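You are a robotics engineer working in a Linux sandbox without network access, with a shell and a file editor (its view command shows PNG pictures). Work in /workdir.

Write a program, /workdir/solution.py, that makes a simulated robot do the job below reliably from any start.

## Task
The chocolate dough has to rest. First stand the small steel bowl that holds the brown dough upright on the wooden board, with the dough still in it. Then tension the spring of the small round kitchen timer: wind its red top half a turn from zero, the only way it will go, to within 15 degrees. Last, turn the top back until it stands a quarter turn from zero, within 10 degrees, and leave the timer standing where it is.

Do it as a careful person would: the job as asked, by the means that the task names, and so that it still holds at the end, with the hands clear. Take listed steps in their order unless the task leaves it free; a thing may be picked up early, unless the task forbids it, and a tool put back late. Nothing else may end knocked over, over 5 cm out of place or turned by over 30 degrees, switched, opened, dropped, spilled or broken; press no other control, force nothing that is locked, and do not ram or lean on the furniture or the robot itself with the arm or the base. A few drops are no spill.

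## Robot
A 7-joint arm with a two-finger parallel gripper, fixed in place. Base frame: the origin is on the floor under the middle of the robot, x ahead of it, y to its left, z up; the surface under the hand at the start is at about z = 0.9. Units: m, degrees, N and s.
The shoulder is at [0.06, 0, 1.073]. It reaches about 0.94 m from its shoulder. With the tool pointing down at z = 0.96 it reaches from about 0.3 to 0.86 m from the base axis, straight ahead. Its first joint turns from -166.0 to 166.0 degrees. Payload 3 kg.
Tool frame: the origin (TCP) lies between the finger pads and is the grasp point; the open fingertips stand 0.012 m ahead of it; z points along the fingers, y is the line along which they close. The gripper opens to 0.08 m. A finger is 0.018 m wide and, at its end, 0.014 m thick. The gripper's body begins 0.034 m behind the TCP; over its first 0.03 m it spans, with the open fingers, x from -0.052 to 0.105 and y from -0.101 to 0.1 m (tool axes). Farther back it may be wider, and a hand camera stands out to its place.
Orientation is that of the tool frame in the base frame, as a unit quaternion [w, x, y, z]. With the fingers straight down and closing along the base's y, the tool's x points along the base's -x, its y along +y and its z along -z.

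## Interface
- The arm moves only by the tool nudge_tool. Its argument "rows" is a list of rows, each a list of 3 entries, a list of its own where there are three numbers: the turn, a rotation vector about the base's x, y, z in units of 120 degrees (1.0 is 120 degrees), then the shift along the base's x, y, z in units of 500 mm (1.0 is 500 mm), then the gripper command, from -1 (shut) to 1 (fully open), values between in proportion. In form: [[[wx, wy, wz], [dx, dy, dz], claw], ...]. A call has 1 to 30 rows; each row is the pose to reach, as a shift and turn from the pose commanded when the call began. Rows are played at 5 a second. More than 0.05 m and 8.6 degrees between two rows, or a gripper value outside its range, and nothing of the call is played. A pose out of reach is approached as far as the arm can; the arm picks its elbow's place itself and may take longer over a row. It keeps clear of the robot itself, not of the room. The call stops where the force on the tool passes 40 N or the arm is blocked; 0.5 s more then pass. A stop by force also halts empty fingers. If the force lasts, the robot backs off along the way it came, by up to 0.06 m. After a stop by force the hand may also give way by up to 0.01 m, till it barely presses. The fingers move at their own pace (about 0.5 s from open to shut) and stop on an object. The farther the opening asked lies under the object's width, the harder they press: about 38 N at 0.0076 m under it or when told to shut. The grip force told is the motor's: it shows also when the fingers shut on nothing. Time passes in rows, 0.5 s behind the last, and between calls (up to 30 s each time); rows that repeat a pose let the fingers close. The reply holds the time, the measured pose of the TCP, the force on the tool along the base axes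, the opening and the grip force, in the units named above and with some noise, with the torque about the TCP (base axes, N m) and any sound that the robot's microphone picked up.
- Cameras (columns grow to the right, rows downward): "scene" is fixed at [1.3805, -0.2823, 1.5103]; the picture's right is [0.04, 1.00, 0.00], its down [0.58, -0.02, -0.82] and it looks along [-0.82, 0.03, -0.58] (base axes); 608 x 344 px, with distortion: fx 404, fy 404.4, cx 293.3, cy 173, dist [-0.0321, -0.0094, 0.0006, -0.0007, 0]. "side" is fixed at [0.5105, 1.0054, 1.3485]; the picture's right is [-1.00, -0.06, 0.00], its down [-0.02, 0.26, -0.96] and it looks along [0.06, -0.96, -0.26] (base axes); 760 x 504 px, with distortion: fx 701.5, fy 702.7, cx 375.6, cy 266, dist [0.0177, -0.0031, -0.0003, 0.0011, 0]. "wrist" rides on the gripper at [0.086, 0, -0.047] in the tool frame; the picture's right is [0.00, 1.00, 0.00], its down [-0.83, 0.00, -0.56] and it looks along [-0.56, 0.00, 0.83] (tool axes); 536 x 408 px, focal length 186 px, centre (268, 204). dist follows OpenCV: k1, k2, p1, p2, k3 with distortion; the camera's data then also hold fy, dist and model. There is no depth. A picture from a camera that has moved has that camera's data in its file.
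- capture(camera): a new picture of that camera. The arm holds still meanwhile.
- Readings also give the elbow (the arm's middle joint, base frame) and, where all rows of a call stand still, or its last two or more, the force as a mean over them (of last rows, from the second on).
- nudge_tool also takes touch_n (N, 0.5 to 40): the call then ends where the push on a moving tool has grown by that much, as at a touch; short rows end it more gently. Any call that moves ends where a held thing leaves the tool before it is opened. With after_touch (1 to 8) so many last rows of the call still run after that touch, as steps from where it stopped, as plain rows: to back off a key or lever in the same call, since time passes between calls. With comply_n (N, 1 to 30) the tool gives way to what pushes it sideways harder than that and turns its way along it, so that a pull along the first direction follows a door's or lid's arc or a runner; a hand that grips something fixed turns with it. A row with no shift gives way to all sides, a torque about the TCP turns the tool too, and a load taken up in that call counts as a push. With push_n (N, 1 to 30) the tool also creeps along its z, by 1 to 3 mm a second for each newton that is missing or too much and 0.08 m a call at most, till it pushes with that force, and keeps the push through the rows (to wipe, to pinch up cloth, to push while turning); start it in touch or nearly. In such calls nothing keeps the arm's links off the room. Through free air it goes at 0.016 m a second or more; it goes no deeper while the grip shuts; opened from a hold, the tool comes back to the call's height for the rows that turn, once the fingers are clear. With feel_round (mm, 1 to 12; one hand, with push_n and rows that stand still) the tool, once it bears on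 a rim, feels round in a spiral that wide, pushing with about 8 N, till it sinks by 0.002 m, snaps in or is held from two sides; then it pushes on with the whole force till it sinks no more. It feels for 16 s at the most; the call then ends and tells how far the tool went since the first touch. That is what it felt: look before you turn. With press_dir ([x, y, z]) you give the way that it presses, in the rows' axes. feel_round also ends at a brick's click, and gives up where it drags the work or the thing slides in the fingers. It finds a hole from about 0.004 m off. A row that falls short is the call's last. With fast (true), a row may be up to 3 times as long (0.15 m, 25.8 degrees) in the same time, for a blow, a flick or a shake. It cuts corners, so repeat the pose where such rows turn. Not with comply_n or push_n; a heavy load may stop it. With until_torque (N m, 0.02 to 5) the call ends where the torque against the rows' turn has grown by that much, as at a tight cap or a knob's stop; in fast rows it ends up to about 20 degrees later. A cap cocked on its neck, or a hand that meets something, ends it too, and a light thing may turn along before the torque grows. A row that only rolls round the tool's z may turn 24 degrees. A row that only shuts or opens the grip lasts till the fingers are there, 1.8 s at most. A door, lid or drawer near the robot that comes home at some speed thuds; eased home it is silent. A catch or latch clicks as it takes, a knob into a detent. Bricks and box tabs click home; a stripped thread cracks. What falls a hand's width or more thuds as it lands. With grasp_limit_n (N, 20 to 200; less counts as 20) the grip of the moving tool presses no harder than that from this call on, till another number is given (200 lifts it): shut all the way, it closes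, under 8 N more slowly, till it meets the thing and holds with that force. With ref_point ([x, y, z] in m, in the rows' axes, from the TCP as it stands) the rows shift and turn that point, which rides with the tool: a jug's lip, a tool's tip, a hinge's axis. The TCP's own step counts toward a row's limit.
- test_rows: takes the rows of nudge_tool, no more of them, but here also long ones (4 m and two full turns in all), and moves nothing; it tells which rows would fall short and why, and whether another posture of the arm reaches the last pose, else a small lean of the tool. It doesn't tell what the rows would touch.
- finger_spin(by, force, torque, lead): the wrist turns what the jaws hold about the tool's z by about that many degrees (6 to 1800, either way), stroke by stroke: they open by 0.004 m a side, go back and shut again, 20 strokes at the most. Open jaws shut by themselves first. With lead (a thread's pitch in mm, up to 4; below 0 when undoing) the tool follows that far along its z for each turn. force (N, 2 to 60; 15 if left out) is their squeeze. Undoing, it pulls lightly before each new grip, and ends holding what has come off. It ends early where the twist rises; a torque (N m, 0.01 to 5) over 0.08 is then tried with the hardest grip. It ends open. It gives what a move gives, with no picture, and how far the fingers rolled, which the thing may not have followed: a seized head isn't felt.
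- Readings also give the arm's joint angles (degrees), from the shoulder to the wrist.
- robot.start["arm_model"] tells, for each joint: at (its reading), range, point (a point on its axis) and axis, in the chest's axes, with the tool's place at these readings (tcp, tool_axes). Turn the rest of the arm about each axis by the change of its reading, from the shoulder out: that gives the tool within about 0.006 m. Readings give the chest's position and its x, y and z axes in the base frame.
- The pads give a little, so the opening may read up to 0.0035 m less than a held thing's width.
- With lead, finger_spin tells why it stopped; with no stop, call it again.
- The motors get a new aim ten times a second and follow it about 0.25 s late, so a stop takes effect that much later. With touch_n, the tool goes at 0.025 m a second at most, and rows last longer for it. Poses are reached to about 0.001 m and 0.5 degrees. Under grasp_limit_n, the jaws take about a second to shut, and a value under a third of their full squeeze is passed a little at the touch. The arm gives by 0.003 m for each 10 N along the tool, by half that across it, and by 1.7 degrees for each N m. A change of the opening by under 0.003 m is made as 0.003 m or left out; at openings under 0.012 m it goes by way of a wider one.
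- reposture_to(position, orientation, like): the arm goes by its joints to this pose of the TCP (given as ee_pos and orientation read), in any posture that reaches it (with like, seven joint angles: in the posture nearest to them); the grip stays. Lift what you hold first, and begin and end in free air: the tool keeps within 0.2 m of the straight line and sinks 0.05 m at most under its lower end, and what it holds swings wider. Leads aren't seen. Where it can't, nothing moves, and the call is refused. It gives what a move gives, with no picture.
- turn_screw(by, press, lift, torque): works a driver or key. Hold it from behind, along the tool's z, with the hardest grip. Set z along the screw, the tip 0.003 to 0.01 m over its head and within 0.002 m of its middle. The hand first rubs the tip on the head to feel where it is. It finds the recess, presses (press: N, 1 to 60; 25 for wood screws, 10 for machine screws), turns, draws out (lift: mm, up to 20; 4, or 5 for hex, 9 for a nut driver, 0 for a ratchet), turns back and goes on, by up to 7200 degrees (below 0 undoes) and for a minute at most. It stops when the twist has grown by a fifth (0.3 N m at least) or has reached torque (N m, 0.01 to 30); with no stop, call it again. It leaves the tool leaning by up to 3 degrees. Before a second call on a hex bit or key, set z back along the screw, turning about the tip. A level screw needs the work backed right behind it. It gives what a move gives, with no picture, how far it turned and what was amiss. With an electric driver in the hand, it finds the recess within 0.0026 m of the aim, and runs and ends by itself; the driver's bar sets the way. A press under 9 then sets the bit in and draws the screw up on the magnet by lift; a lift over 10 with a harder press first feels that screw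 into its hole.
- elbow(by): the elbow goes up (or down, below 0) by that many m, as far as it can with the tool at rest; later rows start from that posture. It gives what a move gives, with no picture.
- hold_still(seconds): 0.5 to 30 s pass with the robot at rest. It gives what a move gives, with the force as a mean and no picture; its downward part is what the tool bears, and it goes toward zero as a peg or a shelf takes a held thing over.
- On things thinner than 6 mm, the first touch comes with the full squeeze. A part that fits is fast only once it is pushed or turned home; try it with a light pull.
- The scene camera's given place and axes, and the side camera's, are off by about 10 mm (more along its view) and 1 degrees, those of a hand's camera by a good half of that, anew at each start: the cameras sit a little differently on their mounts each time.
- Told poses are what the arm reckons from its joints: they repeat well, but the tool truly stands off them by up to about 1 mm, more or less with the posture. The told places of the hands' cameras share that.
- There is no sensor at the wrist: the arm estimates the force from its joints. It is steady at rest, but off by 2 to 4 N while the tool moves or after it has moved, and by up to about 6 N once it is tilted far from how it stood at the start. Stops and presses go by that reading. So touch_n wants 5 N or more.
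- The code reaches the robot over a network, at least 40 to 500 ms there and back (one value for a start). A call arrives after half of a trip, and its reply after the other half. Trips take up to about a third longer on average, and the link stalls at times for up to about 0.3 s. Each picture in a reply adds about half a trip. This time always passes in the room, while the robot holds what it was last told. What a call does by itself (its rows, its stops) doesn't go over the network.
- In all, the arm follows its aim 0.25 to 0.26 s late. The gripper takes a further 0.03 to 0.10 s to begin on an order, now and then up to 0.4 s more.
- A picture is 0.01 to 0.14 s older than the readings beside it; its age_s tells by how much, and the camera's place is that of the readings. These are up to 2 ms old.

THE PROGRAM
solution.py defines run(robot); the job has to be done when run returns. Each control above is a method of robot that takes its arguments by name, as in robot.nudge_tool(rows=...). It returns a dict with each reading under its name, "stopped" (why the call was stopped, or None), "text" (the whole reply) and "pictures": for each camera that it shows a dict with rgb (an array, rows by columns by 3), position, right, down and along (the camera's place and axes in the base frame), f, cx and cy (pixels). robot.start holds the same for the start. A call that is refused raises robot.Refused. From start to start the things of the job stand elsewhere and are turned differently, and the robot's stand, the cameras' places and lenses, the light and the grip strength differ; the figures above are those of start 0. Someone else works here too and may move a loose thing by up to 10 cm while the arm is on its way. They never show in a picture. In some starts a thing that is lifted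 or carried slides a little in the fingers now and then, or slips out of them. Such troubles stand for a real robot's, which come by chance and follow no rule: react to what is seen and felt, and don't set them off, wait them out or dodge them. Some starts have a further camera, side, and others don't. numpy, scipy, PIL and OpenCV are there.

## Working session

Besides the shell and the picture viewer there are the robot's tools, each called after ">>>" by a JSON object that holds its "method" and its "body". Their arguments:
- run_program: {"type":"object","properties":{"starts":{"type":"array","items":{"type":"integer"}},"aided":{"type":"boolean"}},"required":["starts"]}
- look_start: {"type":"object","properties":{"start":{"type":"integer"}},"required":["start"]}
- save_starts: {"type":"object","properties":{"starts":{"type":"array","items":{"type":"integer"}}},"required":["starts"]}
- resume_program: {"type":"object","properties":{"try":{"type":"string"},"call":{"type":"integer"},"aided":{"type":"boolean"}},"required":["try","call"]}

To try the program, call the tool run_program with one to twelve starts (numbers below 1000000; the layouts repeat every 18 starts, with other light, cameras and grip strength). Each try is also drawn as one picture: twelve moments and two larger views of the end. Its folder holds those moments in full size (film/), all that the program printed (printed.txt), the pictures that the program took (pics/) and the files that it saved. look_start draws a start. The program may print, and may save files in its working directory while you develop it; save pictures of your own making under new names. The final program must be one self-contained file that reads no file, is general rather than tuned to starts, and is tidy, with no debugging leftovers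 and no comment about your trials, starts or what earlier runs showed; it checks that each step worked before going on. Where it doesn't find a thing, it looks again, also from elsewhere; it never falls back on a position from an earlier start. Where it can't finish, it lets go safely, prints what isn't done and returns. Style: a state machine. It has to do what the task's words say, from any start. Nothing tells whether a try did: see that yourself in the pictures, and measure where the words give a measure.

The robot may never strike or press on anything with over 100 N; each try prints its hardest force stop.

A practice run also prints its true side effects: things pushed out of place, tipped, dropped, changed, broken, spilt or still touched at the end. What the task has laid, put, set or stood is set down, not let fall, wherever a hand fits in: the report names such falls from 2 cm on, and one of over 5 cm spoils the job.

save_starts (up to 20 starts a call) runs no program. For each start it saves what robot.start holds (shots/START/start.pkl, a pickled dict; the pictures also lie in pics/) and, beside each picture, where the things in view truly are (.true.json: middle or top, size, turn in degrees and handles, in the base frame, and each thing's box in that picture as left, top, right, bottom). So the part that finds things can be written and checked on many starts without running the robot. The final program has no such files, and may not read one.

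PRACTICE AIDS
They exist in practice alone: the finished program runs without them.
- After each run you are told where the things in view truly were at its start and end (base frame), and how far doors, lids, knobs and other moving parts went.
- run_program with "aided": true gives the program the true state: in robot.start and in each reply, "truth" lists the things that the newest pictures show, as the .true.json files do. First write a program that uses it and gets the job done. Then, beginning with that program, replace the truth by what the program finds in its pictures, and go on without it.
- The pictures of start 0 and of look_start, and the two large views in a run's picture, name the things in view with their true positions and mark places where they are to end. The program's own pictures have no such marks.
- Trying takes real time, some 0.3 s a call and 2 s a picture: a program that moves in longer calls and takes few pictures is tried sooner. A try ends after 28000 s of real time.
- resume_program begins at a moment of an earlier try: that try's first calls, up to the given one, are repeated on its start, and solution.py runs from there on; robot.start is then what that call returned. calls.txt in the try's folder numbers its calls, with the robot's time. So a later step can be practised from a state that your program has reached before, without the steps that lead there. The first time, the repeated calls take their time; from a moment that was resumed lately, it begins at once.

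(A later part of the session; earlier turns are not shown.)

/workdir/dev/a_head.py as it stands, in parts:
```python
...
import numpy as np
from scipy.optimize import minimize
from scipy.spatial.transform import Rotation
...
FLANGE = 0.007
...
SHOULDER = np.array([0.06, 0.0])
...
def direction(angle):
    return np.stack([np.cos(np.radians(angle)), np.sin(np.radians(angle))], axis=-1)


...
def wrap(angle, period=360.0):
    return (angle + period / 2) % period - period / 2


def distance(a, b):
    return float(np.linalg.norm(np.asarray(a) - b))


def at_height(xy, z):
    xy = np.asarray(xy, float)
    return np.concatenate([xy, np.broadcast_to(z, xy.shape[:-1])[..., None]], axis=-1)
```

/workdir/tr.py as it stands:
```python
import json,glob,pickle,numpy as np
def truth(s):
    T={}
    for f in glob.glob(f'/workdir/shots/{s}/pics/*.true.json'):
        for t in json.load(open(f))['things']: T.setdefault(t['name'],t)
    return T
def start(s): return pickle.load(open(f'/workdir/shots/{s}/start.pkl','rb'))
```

>>> {"method": "run_program", "body": {"starts": [46,52,10,17], "aided": true}}

```text
start 46: the program ran to its end; ended at 18 s after 9 calls; force stops 0; side effects: none; picture: runs/019_start46/film.png
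truly, at the start (base frame, m): small steel bowl middle [0.061, 0.868, 0.959], turned 0.0 degrees; wooden pastry board middle [-0.008, 0.493, 0.908], turned 10.0 degrees; dial middle [0.237, 0.493, 0.948], turned to 0.0 degrees (shut 0.0, open 355.0); teaspoon middle [-0.27, 0.575, 0.907], turned -6.0 degrees; wooden spoon middle [-0.32, 0.64, 0.908], turned 4.0 degrees; kitchen timer middle [0.237, 0.493, 0.917], turned 71.0 degrees
truly, at the end (base frame, m): small steel bowl middle [0.061, 0.868, 0.959], turned 0.0 degrees; wooden pastry board middle [-0.008, 0.493, 0.908], turned 10.0 degrees; dial middle [0.237, 0.493, 0.948], turned to 0.0 degrees (shut 0.0, open 355.0)
truly, parts that move: dial turns from 0 (shut) to 355 (open) degrees: 0 at the start, 0 to 0 on the way, 0 at the end; hob plus key slides from 0 (shut) to 2 (open) mm: -0 at the start, -0 to -0 on the way, -0 at the end; hob minus key slides from 0 (shut) to 2 (open) mm: -0 at the start, -0 to -0 on the way, -0 at the end; right ring key slides from 0 (shut) to 2 (open) mm: -0 at the start, -0 to -0 on the way, -0 at the end; middle ring key slides from 0 (shut) to 2 (open) mm: -0 at the start, -0 to -0 on the way, -0 at the end
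start [-0.11  0.37  1.12] [ 49. -49.  52. 135.  37.  82.  83.] [-0.12 -0.11  1.32] []
would fall short: row 1 (row 1: the arm would meet the robot's body; short by 0.334 m and 40.0 degrees; another posture of the arm reaches the last pose)
True
out [-0.2   0.4   1.12] [ 42. -42.  65. 123.  38.  81. -30.] [-0.13 -0.07  1.33] []
True
150 [-0.36  0.24  1.2 ] [ 64. -47.  60. 113.  40.  94. -33.] [-0.1  -0.15  1.32] []
True
179 [-0.36  0.04  1.4 ] [ 80. -41.  49.  82.  36. 122. -33.] [-0.03 -0.16  1.35] []
True
back [-0.15 -0.01  1.5 ] [ 83. -48.  20.  74.  30. 148. -11.] [ 0.01 -0.18  1.34] []
True
side [0.05 0.1  1.5 ] [ 80. -45.   2.  83.   3. 142. -20.] [ 0.03 -0.16  1.36] []
True
front [0.2  0.38 1.35] [ 69. -22.   1. 100.   0. 102.  -0.] [ 0.04 -0.04  1.4 ] []
True
over [-0.01  0.49  1.3 ] [120.  -9. -20.  95.  -3.  94.   3.] [0.07 0.04 1.4 ] []

start 52: the program ran to its end; ended at 20 s after 9 calls; force stops 0; side effects: none; picture: runs/019_start52/film.png
truly, at the start (base frame, m): small steel bowl middle [0.111, 0.818, 0.959], turned 0.0 degrees; wooden pastry board middle [0.018, 0.42, 0.908], turned 90.0 degrees; dial middle [0.374, 0.408, 0.948], turned to 0.0 degrees (shut 0.0, open 355.0); teaspoon middle [-0.226, 0.525, 0.907], turned -6.0 degrees; wooden spoon middle [-0.27, 0.59, 0.908], turned 4.0 degrees; right ring key middle [-0.245, 0.714, 0.903], slid to -0.0 (shut 0.0, open 0.002); middle ring key middle [-0.285, 0.714, 0.903], slid to -0.0 (shut 0.0, open 0.002); hob minus key middle [-0.185, 0.714, 0.903], slid to -0.0 (shut 0.0, open 0.002); front left ring key middle [-0.325, 0.714, 0.903], slid to -0.0 (shut 0.0, open 0.002); hob plus key middle [-0.145, 0.714, 0.903], slid to -0.0 (shut 0.0, open 0.002); back left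 ring key middle [-0.365, 0.714, 0.903], slid to -0.0 (shut 0.0, open 0.002); hob power key middle [-0.425, 0.714, 0.903], slid to -0.0 (shut 0.0, open 0.002)
truly, at the end (base frame, m): small steel bowl middle [0.111, 0.818, 0.959], turned 0.0 degrees; wooden pastry board middle [0.018, 0.42, 0.908], turned 90.0 degrees; dial middle [0.374, 0.408, 0.948], turned to 0.0 degrees (shut 0.0, open 355.0)
truly, parts that move: dial turns from 0 (shut) to 355 (open) degrees: 0 at the start, 0 to 0 on the way, 0 at the end; right ring key slides from 0 (shut) to 2 (open) mm: -0 at the start, -0 to -0 on the way, -0 at the end; middle ring key slides from 0 (shut) to 2 (open) mm: -0 at the start, -0 to -0 on the way, -0 at the end; hob minus key slides from 0 (shut) to 2 (open) mm: -0 at the start, -0 to -0 on the way, -0 at the end; front left ring key slides from 0 (shut) to 2 (open) mm: -0 at the start, -0 to -0 on the way, -0 at the end; hob plus key slides from 0 (shut) to 2 (open) mm: -0 at the start, -0 to -0 on the way, -0 at the end; back left ring key slides from 0 (shut) to 2 (open) mm: -0 at the start, -0 to -0 on the way, -0 at the end; hob power key slides from 0 (shut) to 2 (open) mm: -0 at the start, -0 to -0 on the way, -0 at the end
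start [-0.25  0.5   1.14] [ 11. -53.  80.  98.  52.  93.  89.] [-0.19  0.03  1.28] []
would fall short: row 1 (row 1: the arm would meet the robot's body; short by 0.307 m and 32.0 degrees; another posture of the arm reaches the last pose)
True
out [-0.32  0.45  1.14] [ 19. -52.  80.  98.  51.  93. -33.] [-0.2  -0.    1.28] []
True
150 [-0.36  0.24  1.2 ] [ 55. -58.  60. 111.  48. 102. -40.] [-0.14 -0.16  1.27] []
True
179 [-0.36  0.04  1.4 ] [ 71. -48.  47.  81.  44. 128. -39.] [-0.06 -0.17  1.32] []
True
back [-0.15 -0.01  1.5 ] [ 74. -50.  19.  73.  32. 152. -20.] [-0.02 -0.18  1.33] []
True
side [0.05 0.1  1.5 ] [ 71. -45.   4.  83.   5. 142. -27.] [ 0.   -0.16  1.35] []
True
front [0.2  0.38 1.35] [ 57. -22.   9. 100.   4. 102.  -4.] [ 0.02 -0.03  1.4 ] []
True
over [0.02 0.42 1.3 ] [122. -24. -19. 108.  -8.  95.   8.] [ 0.11 -0.03  1.39] []

start 10: the program ran to its end; ended at 20 s after 9 calls; force stops 0; side effects: none; picture: runs/019_start10/film.png
truly, at the start (base frame, m): small steel bowl middle [0.061, 0.868, 0.959], turned 0.0 degrees; wooden pastry board middle [-0.008, 0.493, 0.908], turned 10.0 degrees; dial middle [0.237, 0.493, 0.948], turned to 0.0 degrees (shut 0.0, open 355.0); teaspoon middle [-0.27, 0.575, 0.907], turned -6.0 degrees; wooden spoon middle [-0.32, 0.64, 0.908], turned 4.0 degrees; hob minus key middle [-0.235, 0.764, 0.903], slid to -0.0 (shut 0.0, open 0.002); right ring key middle [-0.295, 0.764, 0.903], slid to -0.0 (shut 0.0, open 0.002); hob plus key middle [-0.195, 0.764, 0.903], slid to -0.0 (shut 0.0, open 0.002); middle ring key middle [-0.335, 0.764, 0.903], slid to -0.0 (shut 0.0, open 0.002); front left ring key middle [-0.375, 0.764, 0.903], slid to -0.0 (shut 0.0, open 0.002); back left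 ring key middle [-0.415, 0.764, 0.903], slid to -0.0 (shut 0.0, open 0.002); hob power key middle [-0.475, 0.764, 0.903], slid to -0.0 (shut 0.0, open 0.002); top left drawer unit drawer middle [-0.48, 0.527, 0.779], slid to 0.0 (shut 0.0, open 0.475)
truly, at the end (base frame, m): small steel bowl middle [0.061, 0.868, 0.959], turned 0.0 degrees; wooden pastry board middle [-0.008, 0.493, 0.908], turned 10.0 degrees; dial middle [0.237, 0.493, 0.948], turned to 0.0 degrees (shut 0.0, open 355.0)
truly, parts that move: dial turns from 0 (shut) to 355 (open) degrees: 0 at the start, 0 to 0 on the way, 0 at the end; hob minus key slides from 0 (shut) to 2 (open) mm: -0 at the start, -0 to -0 on the way, -0 at the end; right ring key slides from 0 (shut) to 2 (open) mm: -0 at the start, -0 to -0 on the way, -0 at the end; hob plus key slides from 0 (shut) to 2 (open) mm: -0 at the start, -0 to -0 on the way, -0 at the end; middle ring key slides from 0 (shut) to 2 (open) mm: -0 at the start, -0 to -0 on the way, -0 at the end; front left ring key slides from 0 (shut) to 2 (open) mm: -0 at the start, -0 to -0 on the way, -0 at the end; back left ring key slides from 0 (shut) to 2 (open) mm: -0 at the start, -0 to -0 on the way, -0 at the end; hob power key slides from 0 (shut) to 2 (open) mm: -0 at the start, -0 to -0 on the way, -0 at the end
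start [-0.25  0.5   1.14] [ 12. -52.  80.  98.  51.  92.  89.] [-0.19  0.03  1.28] []
would fall short: row 1 (row 1: the arm would meet the robot's body; short by 0.307 m and 32.0 degrees; another posture of the arm reaches the last pose)
True
out [-0.32  0.45  1.14] [ 20. -51.  81.  98.  50.  92. -32.] [-0.19 -0.    1.28] []
True
150 [-0.36  0.24  1.2 ] [ 56. -57.  60. 112.  48. 101. -39.] [-0.13 -0.16  1.28] []
True
179 [-0.36  0.04  1.4 ] [ 72. -48.  47.  81.  43. 127. -38.] [-0.06 -0.17  1.33] []
True
back [-0.15 -0.01  1.5 ] [ 76. -50.  19.  73.  32. 151. -18.] [-0.01 -0.18  1.34] []
True
side [0.05 0.1  1.5 ] [ 73. -45.   4.  83.   4. 142. -26.] [ 0.01 -0.16  1.36] []
True
front [0.2  0.38 1.35] [ 60. -22.   7. 100.   3. 102.  -3.] [ 0.03 -0.03  1.4 ] []
True
over [-0.01  0.49  1.3 ] [120.  -9. -19.  95.  -3.  94.   2.] [0.07 0.04 1.4 ] []

start 17: the program ran to its end; ended at 18 s after 9 calls; force stops 0; side effects: none; picture: runs/019_start17/film.png
truly, at the start (base frame, m): small steel bowl middle [0.111, 0.818, 0.959], turned 0.0 degrees; wooden pastry board middle [0.018, 0.42, 0.908], turned 90.0 degrees; dial middle [0.26, 0.439, 0.948], turned to 0.0 degrees (shut 0.0, open 355.0); teaspoon middle [-0.226, 0.525, 0.907], turned -6.0 degrees; wooden spoon middle [-0.27, 0.59, 0.908], turned 4.0 degrees; right ring key middle [-0.245, 0.714, 0.903], slid to -0.0 (shut 0.0, open 0.002); hob minus key middle [-0.185, 0.714, 0.903], slid to -0.0 (shut 0.0, open 0.002)
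truly, at the end (base frame, m): small steel bowl middle [0.111, 0.818, 0.959], turned 0.0 degrees; wooden pastry board middle [0.018, 0.42, 0.908], turned 90.0 degrees; dial middle [0.26, 0.439, 0.948], turned to 0.0 degrees (shut 0.0, open 355.0)
truly, parts that move: dial turns from 0 (shut) to 355 (open) degrees: 0 at the start, 0 to 0 on the way, 0 at the end; right ring key slides from 0 (shut) to 2 (open) mm: -0 at the start, -0 to -0 on the way, -0 at the end; hob minus key slides from 0 (shut) to 2 (open) mm: -0 at the start, -0 to -0 on the way, -0 at the end; top left drawer unit drawer slides from 0 (shut) to 475 (open) mm: 0 at the start, 0 to 0 on the way, 0 at the end
start [-0.22  0.35  1.16] [ 74. -31.  45. 127.  22.  77. 110.] [-0.03 -0.09  1.37] []
would fall short: row 1 (row 1: the arm would meet the robot's body; short by 0.332 m and 41.0 degrees; another posture of the arm reaches the last pose)
True
out [-0.29  0.33  1.16] [ 95. -18.  37. 121.  11.  74.  -9.] [ 0.01 -0.04  1.39] []
True
150 [-0.36  0.24  1.2 ] [100. -21.  42. 115.  14.  81. -12.] [ 0.02 -0.06  1.39] []
True
179 [-0.36  0.04  1.4 ] [111. -24.  43.  84.  18. 113. -16.] [ 0.04 -0.09  1.39] []
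True
back [-0.15 -0.01  1.5 ] [108. -42.  20.  77.  23. 141.   6.] [ 0.08 -0.16  1.36] []
True
side [0.05 0.1  1.5 ] [107. -45.  -2.  83.  -2. 142.  -1.] [ 0.11 -0.16  1.36] []
True
front [0.2  0.38 1.35] [ 98. -24. -20. 100.  -8. 103.   8.] [ 0.1  -0.05  1.39] []
True
over [0.02 0.42 1.3 ] [125. -24. -22. 108.  -9.  95.   9.] [ 0.12 -0.03  1.39] []
```

```bash
cd /workdir && cat > ds.py <<'EOF'
import glob,pickle,numpy as np,cv2
def logs(pat='01[23]'):
    for f in sorted(glob.glob(f'/workdir/runs/{pat}_start*/log.pkl')):
        yield f.split('/')[-2],pickle.load(open(f,'rb'))
def grid(ims,out,cols,labels=None,scale=1.0):
    ims=[cv2.resize(np.ascontiguousarray(i),None,fx=scale,fy=scale,interpolation=cv2.INTER_AREA if scale<1 else cv2.INTER_CUBIC) for i in ims]
    ims=[np.dstack([i]*3) if i.ndim==2 else i for i in ims]
    h=max(i.shape[0] for i in ims);w=max(i.shape[1] for i in ims)
    M=np.zeros((h*((len(ims)+cols-1)//cols),w*cols,3),np.uint8)
    for k,i in enumerate(ims):
        i=np.clip(i,0,255).astype(np.uint8).copy()
        if labels: cv2.putText(i,str(labels[k]),(2,11),cv2.FONT_HERSHEY_SIMPLEX,.4,(0,255,0),1)
        M[k//cols*h:k//cols*h+i.shape[0],k%cols*w:k%cols*w+i.shape[1]]=i
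    cv2.imwrite(out,M[...,::-1])
EOF
python3 -c "
from ds import *
L=dict(logs()); print(list(L))
ims=[];lab=[]
for n,l in L.items():
    for e in l:
        if e['tag']=='over_board': ims.append(e['pic']['rgb']); lab.append(n)
grid(ims[:16],'/tmp/m.png',4,lab,.72)
"

```

```text
['012_start20', '012_start36', '012_start37', '012_start39', '012_start40', '012_start41', '012_start42', '012_start43', '012_start44', '013_start45', '013_start47', '013_start48', '013_start49', '013_start50', '013_start51', '013_start53']
```

View /tmp/m.png

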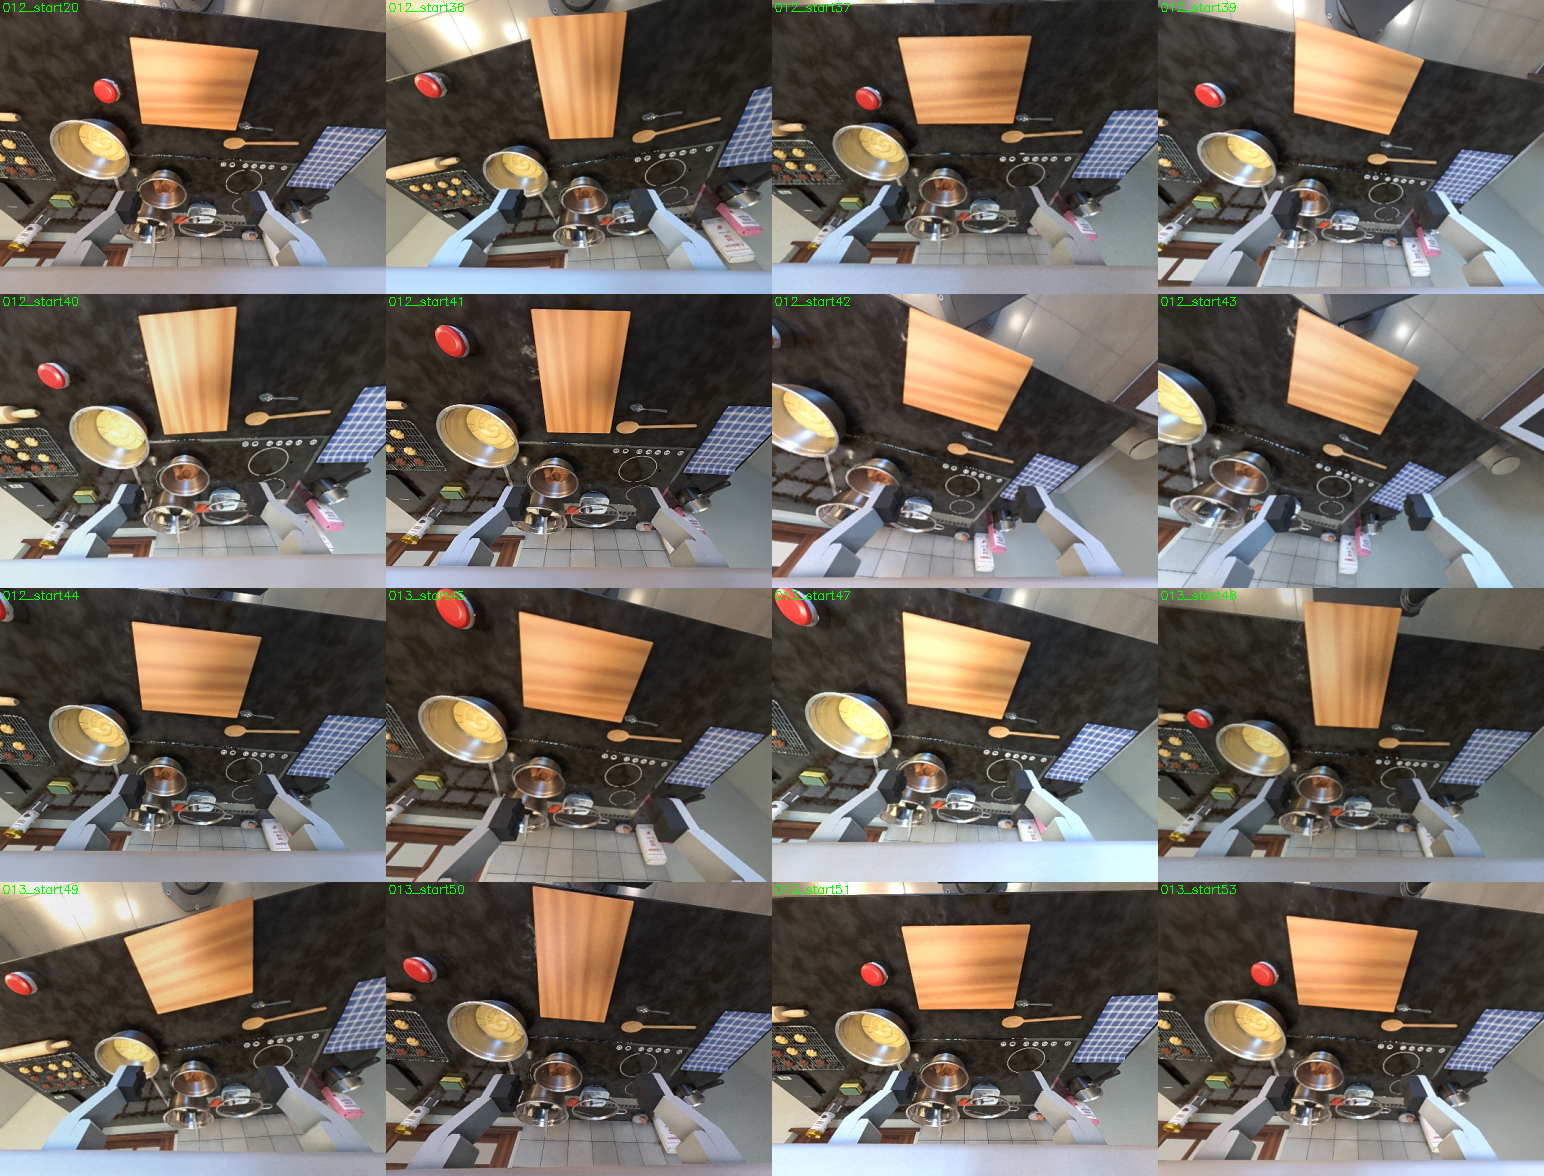

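```bash
cd /workdir && python3 -c "
from ds import *
L=dict(logs())
ims=[];lab=[]
for n in ('012_start36','012_start41','013_start48','013_start50'):
    for e in L[n]:
        if e['tag'] in('over_bowl','pre','lifted','placed2'): ims.append(e['pic']['rgb']); lab.append(n+e['tag'])
grid(ims[:16],'/tmp/m.png',4,lab,.72)
"

```

```text
(no output)
```

View /tmp/m.png

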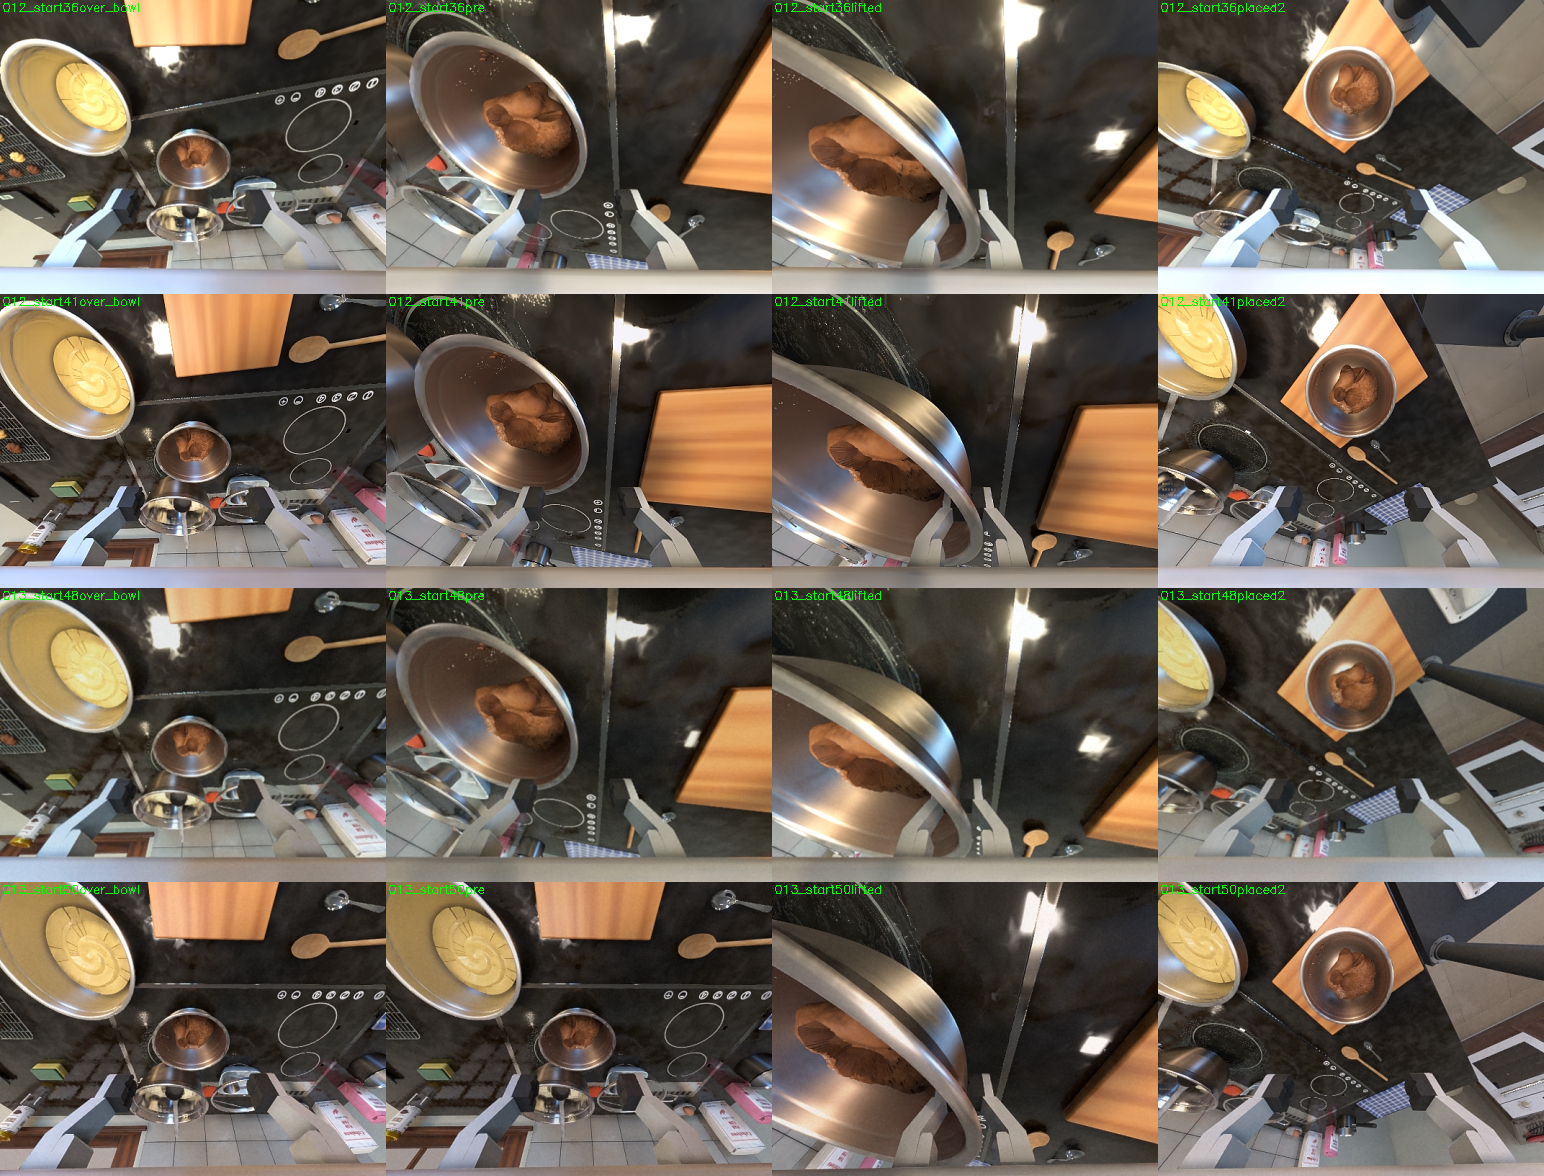

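```bash
cd /workdir && cat > dev/b0_view.py <<'EOF'

# ---------------------------------------------------------------- pictures

class View:
    """A picture that can be read at points of the room."""

    def __init__(self, picture):
        self.rgb = np.asarray(picture["rgb"], np.float32) / 255
        self.position = np.array(picture["position"], float)
        self.axes = np.array([picture["right"], picture["down"], picture["along"]], float)
        self.focal = np.array([picture["f"], picture.get("fy", picture["f"])], float)
        self.middle = np.array([picture["cx"], picture["cy"]], float)
        self.distortion = np.array(picture.get("dist", np.zeros(5)), float)

    def pixels(self, points):
        k1, k2, p1, p2, k3 = self.distortion
        local = (points - self.position) @ self.axes.T
        x, y = np.moveaxis(local[..., :2] / np.maximum(local[..., 2:], 1e-6), -1, 0)
        rr = np.minimum(x * x + y * y, 1e3)
        swell = 1 + rr * (k1 + rr * (k2 + rr * k3))
        bent = np.stack([x * swell + 2 * p1 * x * y + p2 * (rr + 2 * x * x),
                         y * swell + 2 * p2 * x * y + p1 * (rr + 2 * y * y)], axis=-1)
        off_lens = (local[..., 2] < 0.01) | (np.abs(swell - 1) > 0.2)
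        return np.where(off_lens[..., None], -9.0, bent * self.focal + self.middle).astype(np.float32)

    def colours(self, points):
        """The colours at a grid of points, and which of the points lie in the picture."""
        pixels = self.pixels(points)
        seen = np.all((pixels > 1) & (pixels < np.array(self.rgb.shape[1::-1]) - 2), axis=-1)
        return cv2.remap(self.rgb, pixels, None, cv2.INTER_LINEAR, borderMode=cv2.BORDER_REPLICATE), seen


def hsv(rgb):
    hue, saturation, value = np.moveaxis(cv2.cvtColor(rgb, cv2.COLOR_RGB2HSV), -1, 0)
    return wrap(hue), saturation, value


def grid(middle, span, cell):
    steps = np.arange(-round(span / cell), round(span / cell) + 1) * cell
    return middle + np.stack(np.meshgrid(steps, steps), axis=-1)
EOF
cat > pl.py <<'EOF'
import glob
src=''.join(open(f).read() for f in ['/workdir/dev/a_head.py']+sorted(glob.glob('/workdir/dev/b*.py'))+['/workdir/dev/c_arm.py'])
exec(src)
from ds import logs,grid as mgrid
import tr,time,pickle
def starts():
    for s in range(18):
        S=tr.start(s);T=tr.truth(s)
        for c,p in S['pictures'].items(): yield f's{s}',dict(tag='start_'+c,pic=p,truth=T)
def entries(tags,pat='01[23]'):
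    for n,l in logs(pat):
        for e in l:
            if e['tag'] in tags: yield n,e
B='small steel bowl';W='wooden pastry board';M='medium steel bowl'
def txy(e,n): return np.array(e['truth'][n]['centre'][:2])
EOF
python3 -c "
from pl import *
import itertools
R={k:[] for k in ('board','dough','inside','batter','red','counter')}
for n,e in itertools.chain(starts(),entries(('start_scene','start_side','over_board','over_bowl','pre'))):
    v=View(e['pic'])
    def st(k,xy,z,span):
        c,s=v.colours(at_height(grid(xy,span,span/8),z))
        if s.mean()>.9:
            h,sa,va=hsv(c); R[k].append((np.median(h),np.median(sa),np.median(va),np.percentile(h,10),np.percentile(h,90),np.percentile(sa,10),n,e['tag']))
    T=e['truth']
    st('board',txy(e,W),.916,.07)
    if B in T:
        st('inside',txy(e,B),1.003,.06)
        if 'side' not in e['tag']: st('dough',txy(e,B),.95,.02)
    if M in T: st('batter',txy(e,M),1.004,.07)
    if 'dial' in T: st('red',txy(e,'dial'),.96,.01)
for k,r in R.items():
    if not r: continue
    a=np.array([x[:6] for x in r]); print(k,len(a)); print(np.percentile(a,[0,3,10,50,90,97,100],axis=0).round(2).T)
"

```

```text
board 96
[[19.19 24.37 25.65 27.56 29.88 31.28 33.21]
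 [ 0.38  0.45  0.49  0.57  0.65  0.66  0.67]
 [ 0.61  0.66  0.75  0.86  0.97  1.    1.  ]
 [16.71 21.75 23.47 25.55 27.37 27.72 28.66]
 [22.15 25.74 27.36 29.62 34.26 40.56 60.57]
 [ 0.15  0.28  0.39  0.53  0.63  0.64  0.64]]
dough 94
[[-1.4913e+02 -1.3352e+02  2.0430e+01  2.2290e+01  2.4090e+01  2.6460e+01
   4.4060e+01]
 [ 7.0000e-02  1.5000e-01  3.2000e-01  6.2000e-01  6.6000e-01  6.8000e-01
   6.9000e-01]
 [ 2.0000e-01  2.6000e-01  3.6000e-01  4.9000e-01  6.1000e-01  6.6000e-01
   7.1000e-01]
 [-1.5324e+02 -1.4360e+02  1.6780e+01  2.0610e+01  2.2680e+01  2.3200e+01
   3.9010e+01]
 [-1.2553e+02  1.9650e+01  2.1760e+01  2.3570e+01  2.7770e+01  3.9520e+01
   6.7950e+01]
 [ 3.0000e-02  5.0000e-02  1.0000e-01  5.6000e-01  6.0000e-01  6.2000e-01
   6.3000e-01]]
inside 128
[[-1.4070e+02  4.5400e+00  1.8210e+01  2.1470e+01  2.3680e+01  2.4410e+01
   2.9870e+01]
 [ 1.1000e-01  1.7000e-01  2.4000e-01  3.9000e-01  5.0000e-01  5.6000e-01
   6.1000e-01]
 [ 2.4000e-01  2.8000e-01  3.9000e-01  4.8000e-01  6.1000e-01  6.9000e-01
   8.0000e-01]
 [-1.7167e+02 -1.4581e+02 -1.3972e+02 -1.0269e+02  1.7560e+01  2.0400e+01
   2.2450e+01]
 [ 1.9600e+01  2.0980e+01  2.2650e+01  2.6220e+01  3.0500e+01  3.6720e+01
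   4.7180e+01]
 [ 3.0000e-02  6.0000e-02  8.0000e-02  1.4000e-01  3.2000e-01  4.0000e-01
   5.0000e-01]]
batter 66
[[-1.3106e+02  2.8010e+01  3.4130e+01  3.7870e+01  4.1720e+01  4.3470e+01
   4.9690e+01]
 [ 1.0000e-01  1.1000e-01  1.8000e-01  3.6000e-01  4.8000e-01  5.1000e-01
   5.2000e-01]
 [ 4.6000e-01  5.1000e-01  5.7000e-01  7.3000e-01  8.9000e-01  9.2000e-01
   9.9000e-01]
 [-1.6797e+02 -1.6205e+02 -1.5367e+02  2.6600e+01  3.7510e+01  3.8420e+01
   3.8500e+01]
 [ 3.3430e+01  3.5450e+01  3.8040e+01  4.6650e+01  6.0000e+01  6.2760e+01
   1.5966e+02]
 [ 1.0000e-02  2.0000e-02  5.0000e-02  1.5000e-01  3.2000e-01  3.8000e-01
   4.6000e-01]]
red 98
[[-1.4284e+02 -3.7800e+00  8.7000e-01  2.9700e+00  1.5870e+01  3.5140e+01
   5.0510e+01]
 [ 1.1000e-01  1.8000e-01  3.2000e-01  7.0000e-01  7.9000e-01  8.1000e-01
   8.1000e-01]
 [ 2.0000e-01  2.4000e-01  4.8000e-01  8.6000e-01  9.9000e-01  1.0000e+00
   1.0000e+00]
 [-1.4965e+02 -1.7520e+01 -1.4000e+00  2.4800e+00  5.8900e+00  2.5630e+01
   4.3590e+01]
 [-1.3499e+02  2.1000e-01  1.8800e+00  4.1100e+00  2.8920e+01  4.0350e+01
   5.2910e+01]
 [ 9.0000e-02  1.3000e-01  2.1000e-01  5.9000e-01  7.8000e-01  8.0000e-01
   8.0000e-01]]
```

```bash
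cd /workdir && python3 -c "
from pl import *
ims=[];lab=[]
for n,e in entries(('over_bowl','pre','placed2','carried')):
    if n[-2:] not in ('36','41','48','49','20','44'): continue
    v=View(e['pic']); c=txy(e,B); z=e['truth'][B]['centre'][2]+.0445
    ang=np.arange(0,360,1.); r=np.arange(.075,.125,.0005)
    pts=at_height(c+r[:,None,None]*direction(ang)[None],z)
    col,s=v.colours(pts); im=col*s[...,None]*255
    im[51,::12]=(0,255,0)
    ims.append(im); lab.append(n[-2:]+e['tag'])
mgrid(ims,'/tmp/m.png',4,lab,1)
"

```

```text
(no output)
```

View /tmp/m.png

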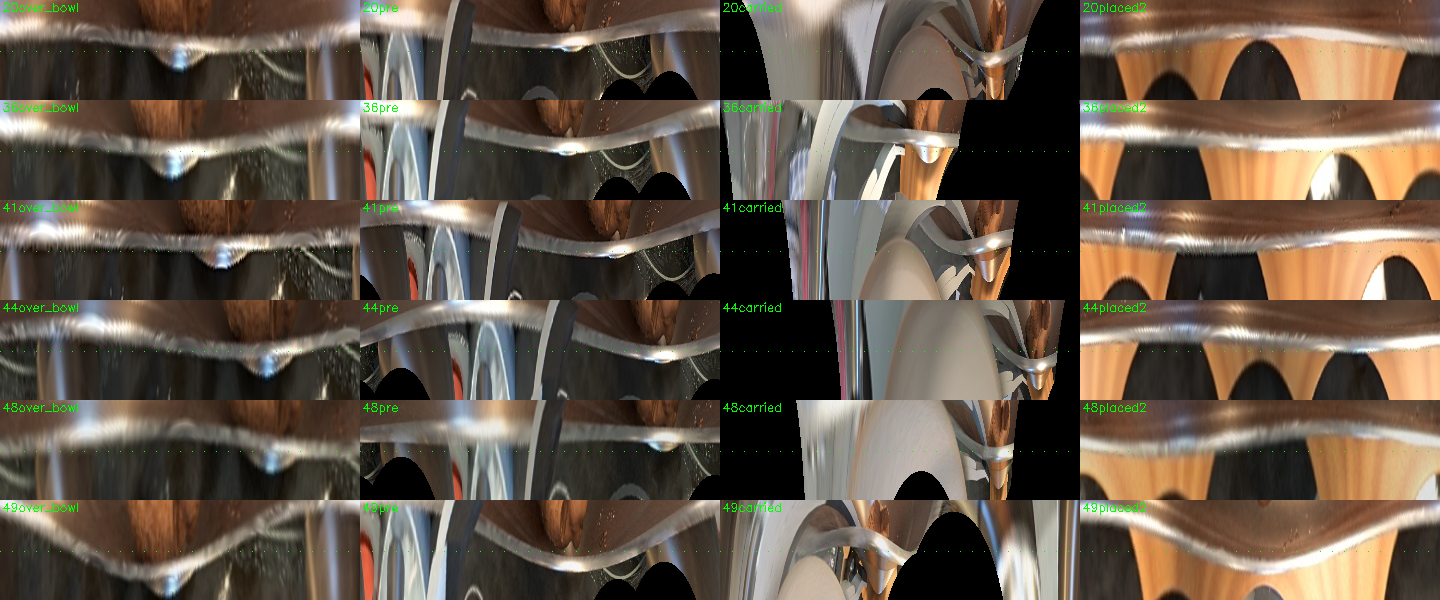

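```bash
cd /workdir && sed -i 's/^from scipy.optimize import minimize/from scipy.optimize import least_squares/' dev/a_head.py && cat > dev/b1_bowl.py <<'EOF'


def brown(rgb):
    hue, saturation, value = hsv(rgb)
    return (hue > 8) & (hue < 30) & (saturation > 0.27) & (value > 0.15)


def yellow(rgb):
    hue, saturation, value = hsv(rgb)
    return (hue > 32) & (hue < 64) & (saturation > 0.22) & (value > 0.35)


def spread(image, kernel):
    return cv2.filter2D(image.astype(np.float32), -1, kernel.astype(np.float32), borderType=cv2.BORDER_CONSTANT)


def find_ring(view, radius, z, filling, near, span, cell=0.004):
    """The middle of the clearest ring of this radius at height z that has the filling's colour inside."""
    places = grid(near, span + radius, cell)
    rgb, seen = view.colours(at_height(places, z))
    shade = cv2.GaussianBlur(np.sqrt(rgb[..., 2]), (0, 0), 0.8)
    slope = cv2.Sobel(shade, -1, 1, 0) + 1j * cv2.Sobel(shade, -1, 0, 1)
    edge = seen * slope ** 2 / (np.abs(slope) ** 2 + 0.15 ** 2)
    offsets = grid(0.0, radius + 0.01, cell) @ (1, 1j)
    ring = np.abs(np.abs(offsets) - radius) < 0.0075
    radial = ring * np.exp(2j * np.angle(offsets))
    disc = np.abs(offsets) < 0.8 * radius
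    in_view = spread(seen, ring)
    roundness = (spread(edge.real, radial.real) + spread(edge.imag, radial.imag)) / np.maximum(in_view, 0.7 * ring.sum())
    filled = spread(filling(rgb) & seen, disc) / np.maximum(spread(seen, disc), 0.5 * disc.sum())
    score = roundness * np.clip(filled / 0.3, 0, 1) * (np.linalg.norm(places - near, axis=-1) < span)
    best = np.unravel_index(np.argmax(score), score.shape)
    return places[best], score[best], roundness[best], filled[best]


def ridge(view, points, width):
    """Along each line of points, the one that stands out most as a steel-grey ridge, and by how much."""
    rgb, seen = view.colours(points)
    shade = cv2.GaussianBlur(np.sqrt(rgb[..., 2]), (0, 0), sigmaX=width / 4, sigmaY=0.01)
    left, middle, right = shade[:, :-2 * width], shade[:, width:-width], shade[:, 2 * width:]
    height = (middle - (left + right) / 2 - np.abs(left - right) / 4) * (seen[:, :-2 * width] & seen[:, 2 * width:])
    lines, best = np.arange(len(points)), height.argmax(axis=1)
    return points[lines, best + width], height[lines, best]


def fit_rim(view, xy, z, radius, tilt_weight=1.0):
    """Fits a rim's place, height and slope to a picture; gives them with the share of the rim that fits."""
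    around = direction(np.arange(0.0, 360.0, 3.0))
    fit = np.r_[xy, z, 0.0, 0.0]

    def misses(fit, rays):
        normal = np.r_[-fit[3:], 1.0]
        reach = (fit[:3] - view.position) @ normal / (rays @ normal)
        return np.linalg.norm(view.position + rays * reach[:, None] - fit[:3], axis=1) - radius

    for search, tolerance in ((0.018, 0.003), (0.009, 0.0015), (0.005, 0.001)):
        radii = radius + np.arange(-search - FLANGE, search + FLANGE, 0.0005)
        offsets = around[:, None] * radii[:, None]
        points, height = ridge(view, fit[:3] + at_height(offsets, offsets @ fit[3:]), int(FLANGE / 0.0005))
        rays = points[height > 0.03] - view.position
        if len(rays) < 30:
            return None
        fit = least_squares(lambda fit: np.r_[misses(fit, rays), tilt_weight * 0.01 * fit[3:], 0.02 * (fit[2] - z)], fit,
                            loss="cauchy", f_scale=tolerance, x_scale=(1, 1, 1, 10, 10)).x
    return fit, np.sum(np.abs(misses(fit, rays)) < 0.0015) / len(around)
EOF
cat > t1.py <<'EOF'
from pl import *
import itertools,collections
R=collections.defaultdict(list)
for n,e in itertools.chain(starts(),entries(('start_scene','start_side','start_wrist','over_board','over_bowl','pre','placed2','placed','timer1','timer2'))):
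    v=View(e['pic']); T=e['truth']
    for name,rad,z,f in ((B,.0955,1.0,brown),(M,.114,1.004,yellow)):
        if name not in T: continue
        t0=time.time(); p,s,ro,fi=find_ring(v,rad,z,f,SHOULDER,1.05); dt=time.time()-t0
        R[name,e['tag']].append((distance(p,txy(e,name)),s,ro,fi,n))
print(dt)
for k,r in sorted(R.items()):
    good=[x for x in r if x[0]<.05]; bad=[x for x in r if x[0]>=.05]
    print(k,len(good),len(bad),'good',np.percentile([x[1] for x in good],[0,10,50]).round(2) if good else '', 'err',round(max([x[0] for x in good]+[0]),3),'bad',sorted([(round(float(x[1]),2),x[4][-3:]) for x in bad])[-2:])
EOF
python3 t1.py
```

```text
0.12874889373779297
('medium steel bowl', 'over_board') 8 0 good [0.52 0.53 0.71] err 0.028 bad []
('medium steel bowl', 'over_bowl') 16 0 good [0.74 0.79 0.85] err 0.02 bad []
('medium steel bowl', 'placed') 1 15 good [0.07 0.07 0.07] err 0.013 bad [(0.26, 't36'), (0.36, 't20')]
('medium steel bowl', 'placed2') 13 3 good [0.33 0.35 0.41] err 0.022 bad [(0.08, 't42'), (0.11, 't39')]
('medium steel bowl', 'pre') 1 15 good [0.78 0.78 0.78] err 0.002 bad [(0.14, 't43'), (0.25, 't40')]
('medium steel bowl', 'start_scene') 18 0 good [0.61 0.68 0.8 ] err 0.046 bad []
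('medium steel bowl', 'start_side') 17 1 good [0.1  0.23 0.64] err 0.049 bad [(0.18, 's8')]
('medium steel bowl', 'start_wrist') 18 0 good [0.31 0.43 0.6 ] err 0.035 bad []
('medium steel bowl', 'timer1') 12 4 good [0.45 0.46 0.64] err 0.023 bad [(0.25, 't44'), (0.29, 't36')]
('medium steel bowl', 'timer2') 14 2 good [0.39 0.4  0.62] err 0.034 bad [(0.25, 't36'), (0.26, 't44')]
('small steel bowl', 'over_board') 16 0 good [0.45 0.52 0.66] err 0.029 bad []
('small steel bowl', 'over_bowl') 16 0 good [0.64 0.73 0.76] err 0.016 bad []
('small steel bowl', 'placed') 16 0 good [0.41 0.5  0.64] err 0.016 bad []
('small steel bowl', 'placed2') 16 0 good [0.73 0.78 0.81] err 0.014 bad []
('small steel bowl', 'pre') 16 0 good [0.4  0.52 0.57] err 0.012 bad []
('small steel bowl', 'start_scene') 34 0 good [0.57 0.64 0.78] err 0.045 bad []
('small steel bowl', 'start_side') 33 1 good [0.2  0.53 0.66] err 0.043 bad [(0.33, 's8')]
('small steel bowl', 'start_wrist') 24 10 good [0.34 0.37 0.59] err 0.045 bad [(0.37, 's7'), (0.38, 's13')]
('small steel bowl', 'timer1') 0 16 good  err 0 bad [(0.33, 't42'), (0.36, 't40')]
('small steel bowl', 'timer2') 13 3 good [0.26 0.43 0.56] err 0.045 bad [(0.23, 't50'), (0.37, 't48')]
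```

```bash
cd /workdir && cat > t2.py <<'EOF'
from pl import *
import itertools,collections
R=collections.defaultdict(list)
for n,e in entries(('over_board','over_bowl','pre','placed2','placed')):
    v=View(e['pic']); T=e['truth']
    p,s,ro,fi=find_ring(v,.0955,1.0,brown,txy(e,B),.15)
    t0=time.time(); r=fit_rim(v,p,1.0,.0955); dt=time.time()-t0
    if r is None: print(n,e['tag'],None); continue
    f,q=r; z=T[B]['centre'][2]+.0445
    R[e['tag']].append([*(f[:2]-txy(e,B))*1000,(f[2]-z)*1000,*np.degrees(f[3:]),q*100,int(n[-2:])])
print(dt)
np.set_printoptions(suppress=True,linewidth=200)
for k,r in R.items(): print(k); print(np.array(r).T.round(0).astype(int))
EOF
python3 t2.py
```

```text
0.010150432586669922
over_board
[[ -3 -11   5 -14  -1  -4   6  -5  -3  -9   4   5 -20   9  -4  -4]
 [ -3   1 -15  -9   2  -4 -14   2  -5  -6 -16  -7   9 -10  -4  -7]
 [ -4   1  -9   5  -6  -1  -1  12  -3  15  -8   0  -6   7   1   6]
 [  0   0   0  -1   1   0   1   1   0   0   0   0  -1   1   0   0]
 [  0   0  -1   0   0  -1  -1   0   0  -1   0  -1   0   0   0  -1]
 [ 78  82  86  59  88  83  59  86  70  81  67  82  82  78  90  78]
 [ 20  36  37  39  40  41  42  43  44  45  47  48  49  50  51  53]]
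over_bowl
[[  1  -3   2 -10   0   0  -1   2  -2  -6   2   6 -13   6  -3   1]
 [ -3  -1  -9  -4   1   0 -11  -2  -3  -3 -13   0   8  -7   2  -1]
 [ -6  -4  -7   3  -6  -3   1   5  -4  14  -8  -4  -4   3  -3   1]
 [  0   0   0   0   1   0   0   0   0   0   0   0  -1   1   0   0]
 [ -1   0  -1  -1   0   0  -1  -1   0   0  -1   0   0   0   0   0]
 [ 91  91  90  92  92  90  91  89  89  86  90  90  91  90  92  89]
 [ 20  36  37  39  40  41  42  43  44  45  47  48  49  50  51  53]]
pre
[[  1   0   4  -1  -6  -4   4  -2   2  -3   8  -1  -8   6  -5  -2]
 [  4  -1   2 -10   0  -1  -4   1  -4 -11   0   4  -8  -7  -1   2]
 [ -7  -6  -6   1  -7  -6   0   3  -6   5  -7  -5  -5   3  -8  -2]
 [  0  -1   1  -1   0  -1  -1   0   0  -4   0  -1  -1   1  -1   0]
 [  0   0  -1  -1   0   0   0   0   0  -6   0   0  -1   0  -1   0]
 [ 83  82  85  82  82  87  83  82  84  41  83  80  78  88  82  78]
 [ 20  36  37  39  40  41  42  43  44  45  47  48  49  50  51  53]]
placed
[[ -3   0   4  -8  -5  -4   1  -1   2  -2   7   1 -10   5  -4  -1]
 [  3   0   0  -4   0  -1  -6   3  -4 -12   1   4   1   0  -1   2]
 [ -6  -7  -6   0  -7  -6   1   3  -7   4  -7  -5  -6   2  -8  -2]
 [  0   0   1   0   0   0   0   0   0  -3   0   0  -1   0  -1   0]
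 [  0   0  -1   0   0   0   0   0   0  -7   0   0   0   1   0   0]
 [ 86  88  83  88  80  86  86  82  86  46  82  82  88  73  82  85]
 [ 20  36  37  39  40  41  42  43  44  45  47  48  49  50  51  53]]
placed2
[[  4  -2   6  -4  -1  -3   5   2  -1  -4   8   1 -13   6  -6   1]
 [  2  -1  -3  -8   4   2  -4   4  -3  -6  -4   5  -1   1   3   3]
 [ -5  -3  -4   4  -6  -2   2   5  -3  15  -7  -3  -1   3  -5   0]
 [ -1  -1   1   0   1   0   0   1   1   0   2   1  -2   1   0   1]
 [ -1  -1  -2  -1   0  -1  -1  -1  -1  -2  -1   0  -2   0   0  -1]
 [ 98 100 100  99  98 100 100  97 100  99  98  99  99 100 100  98]
 [ 20  36  37  39  40  41  42  43  44  45  47  48  49  50  51  53]]
```

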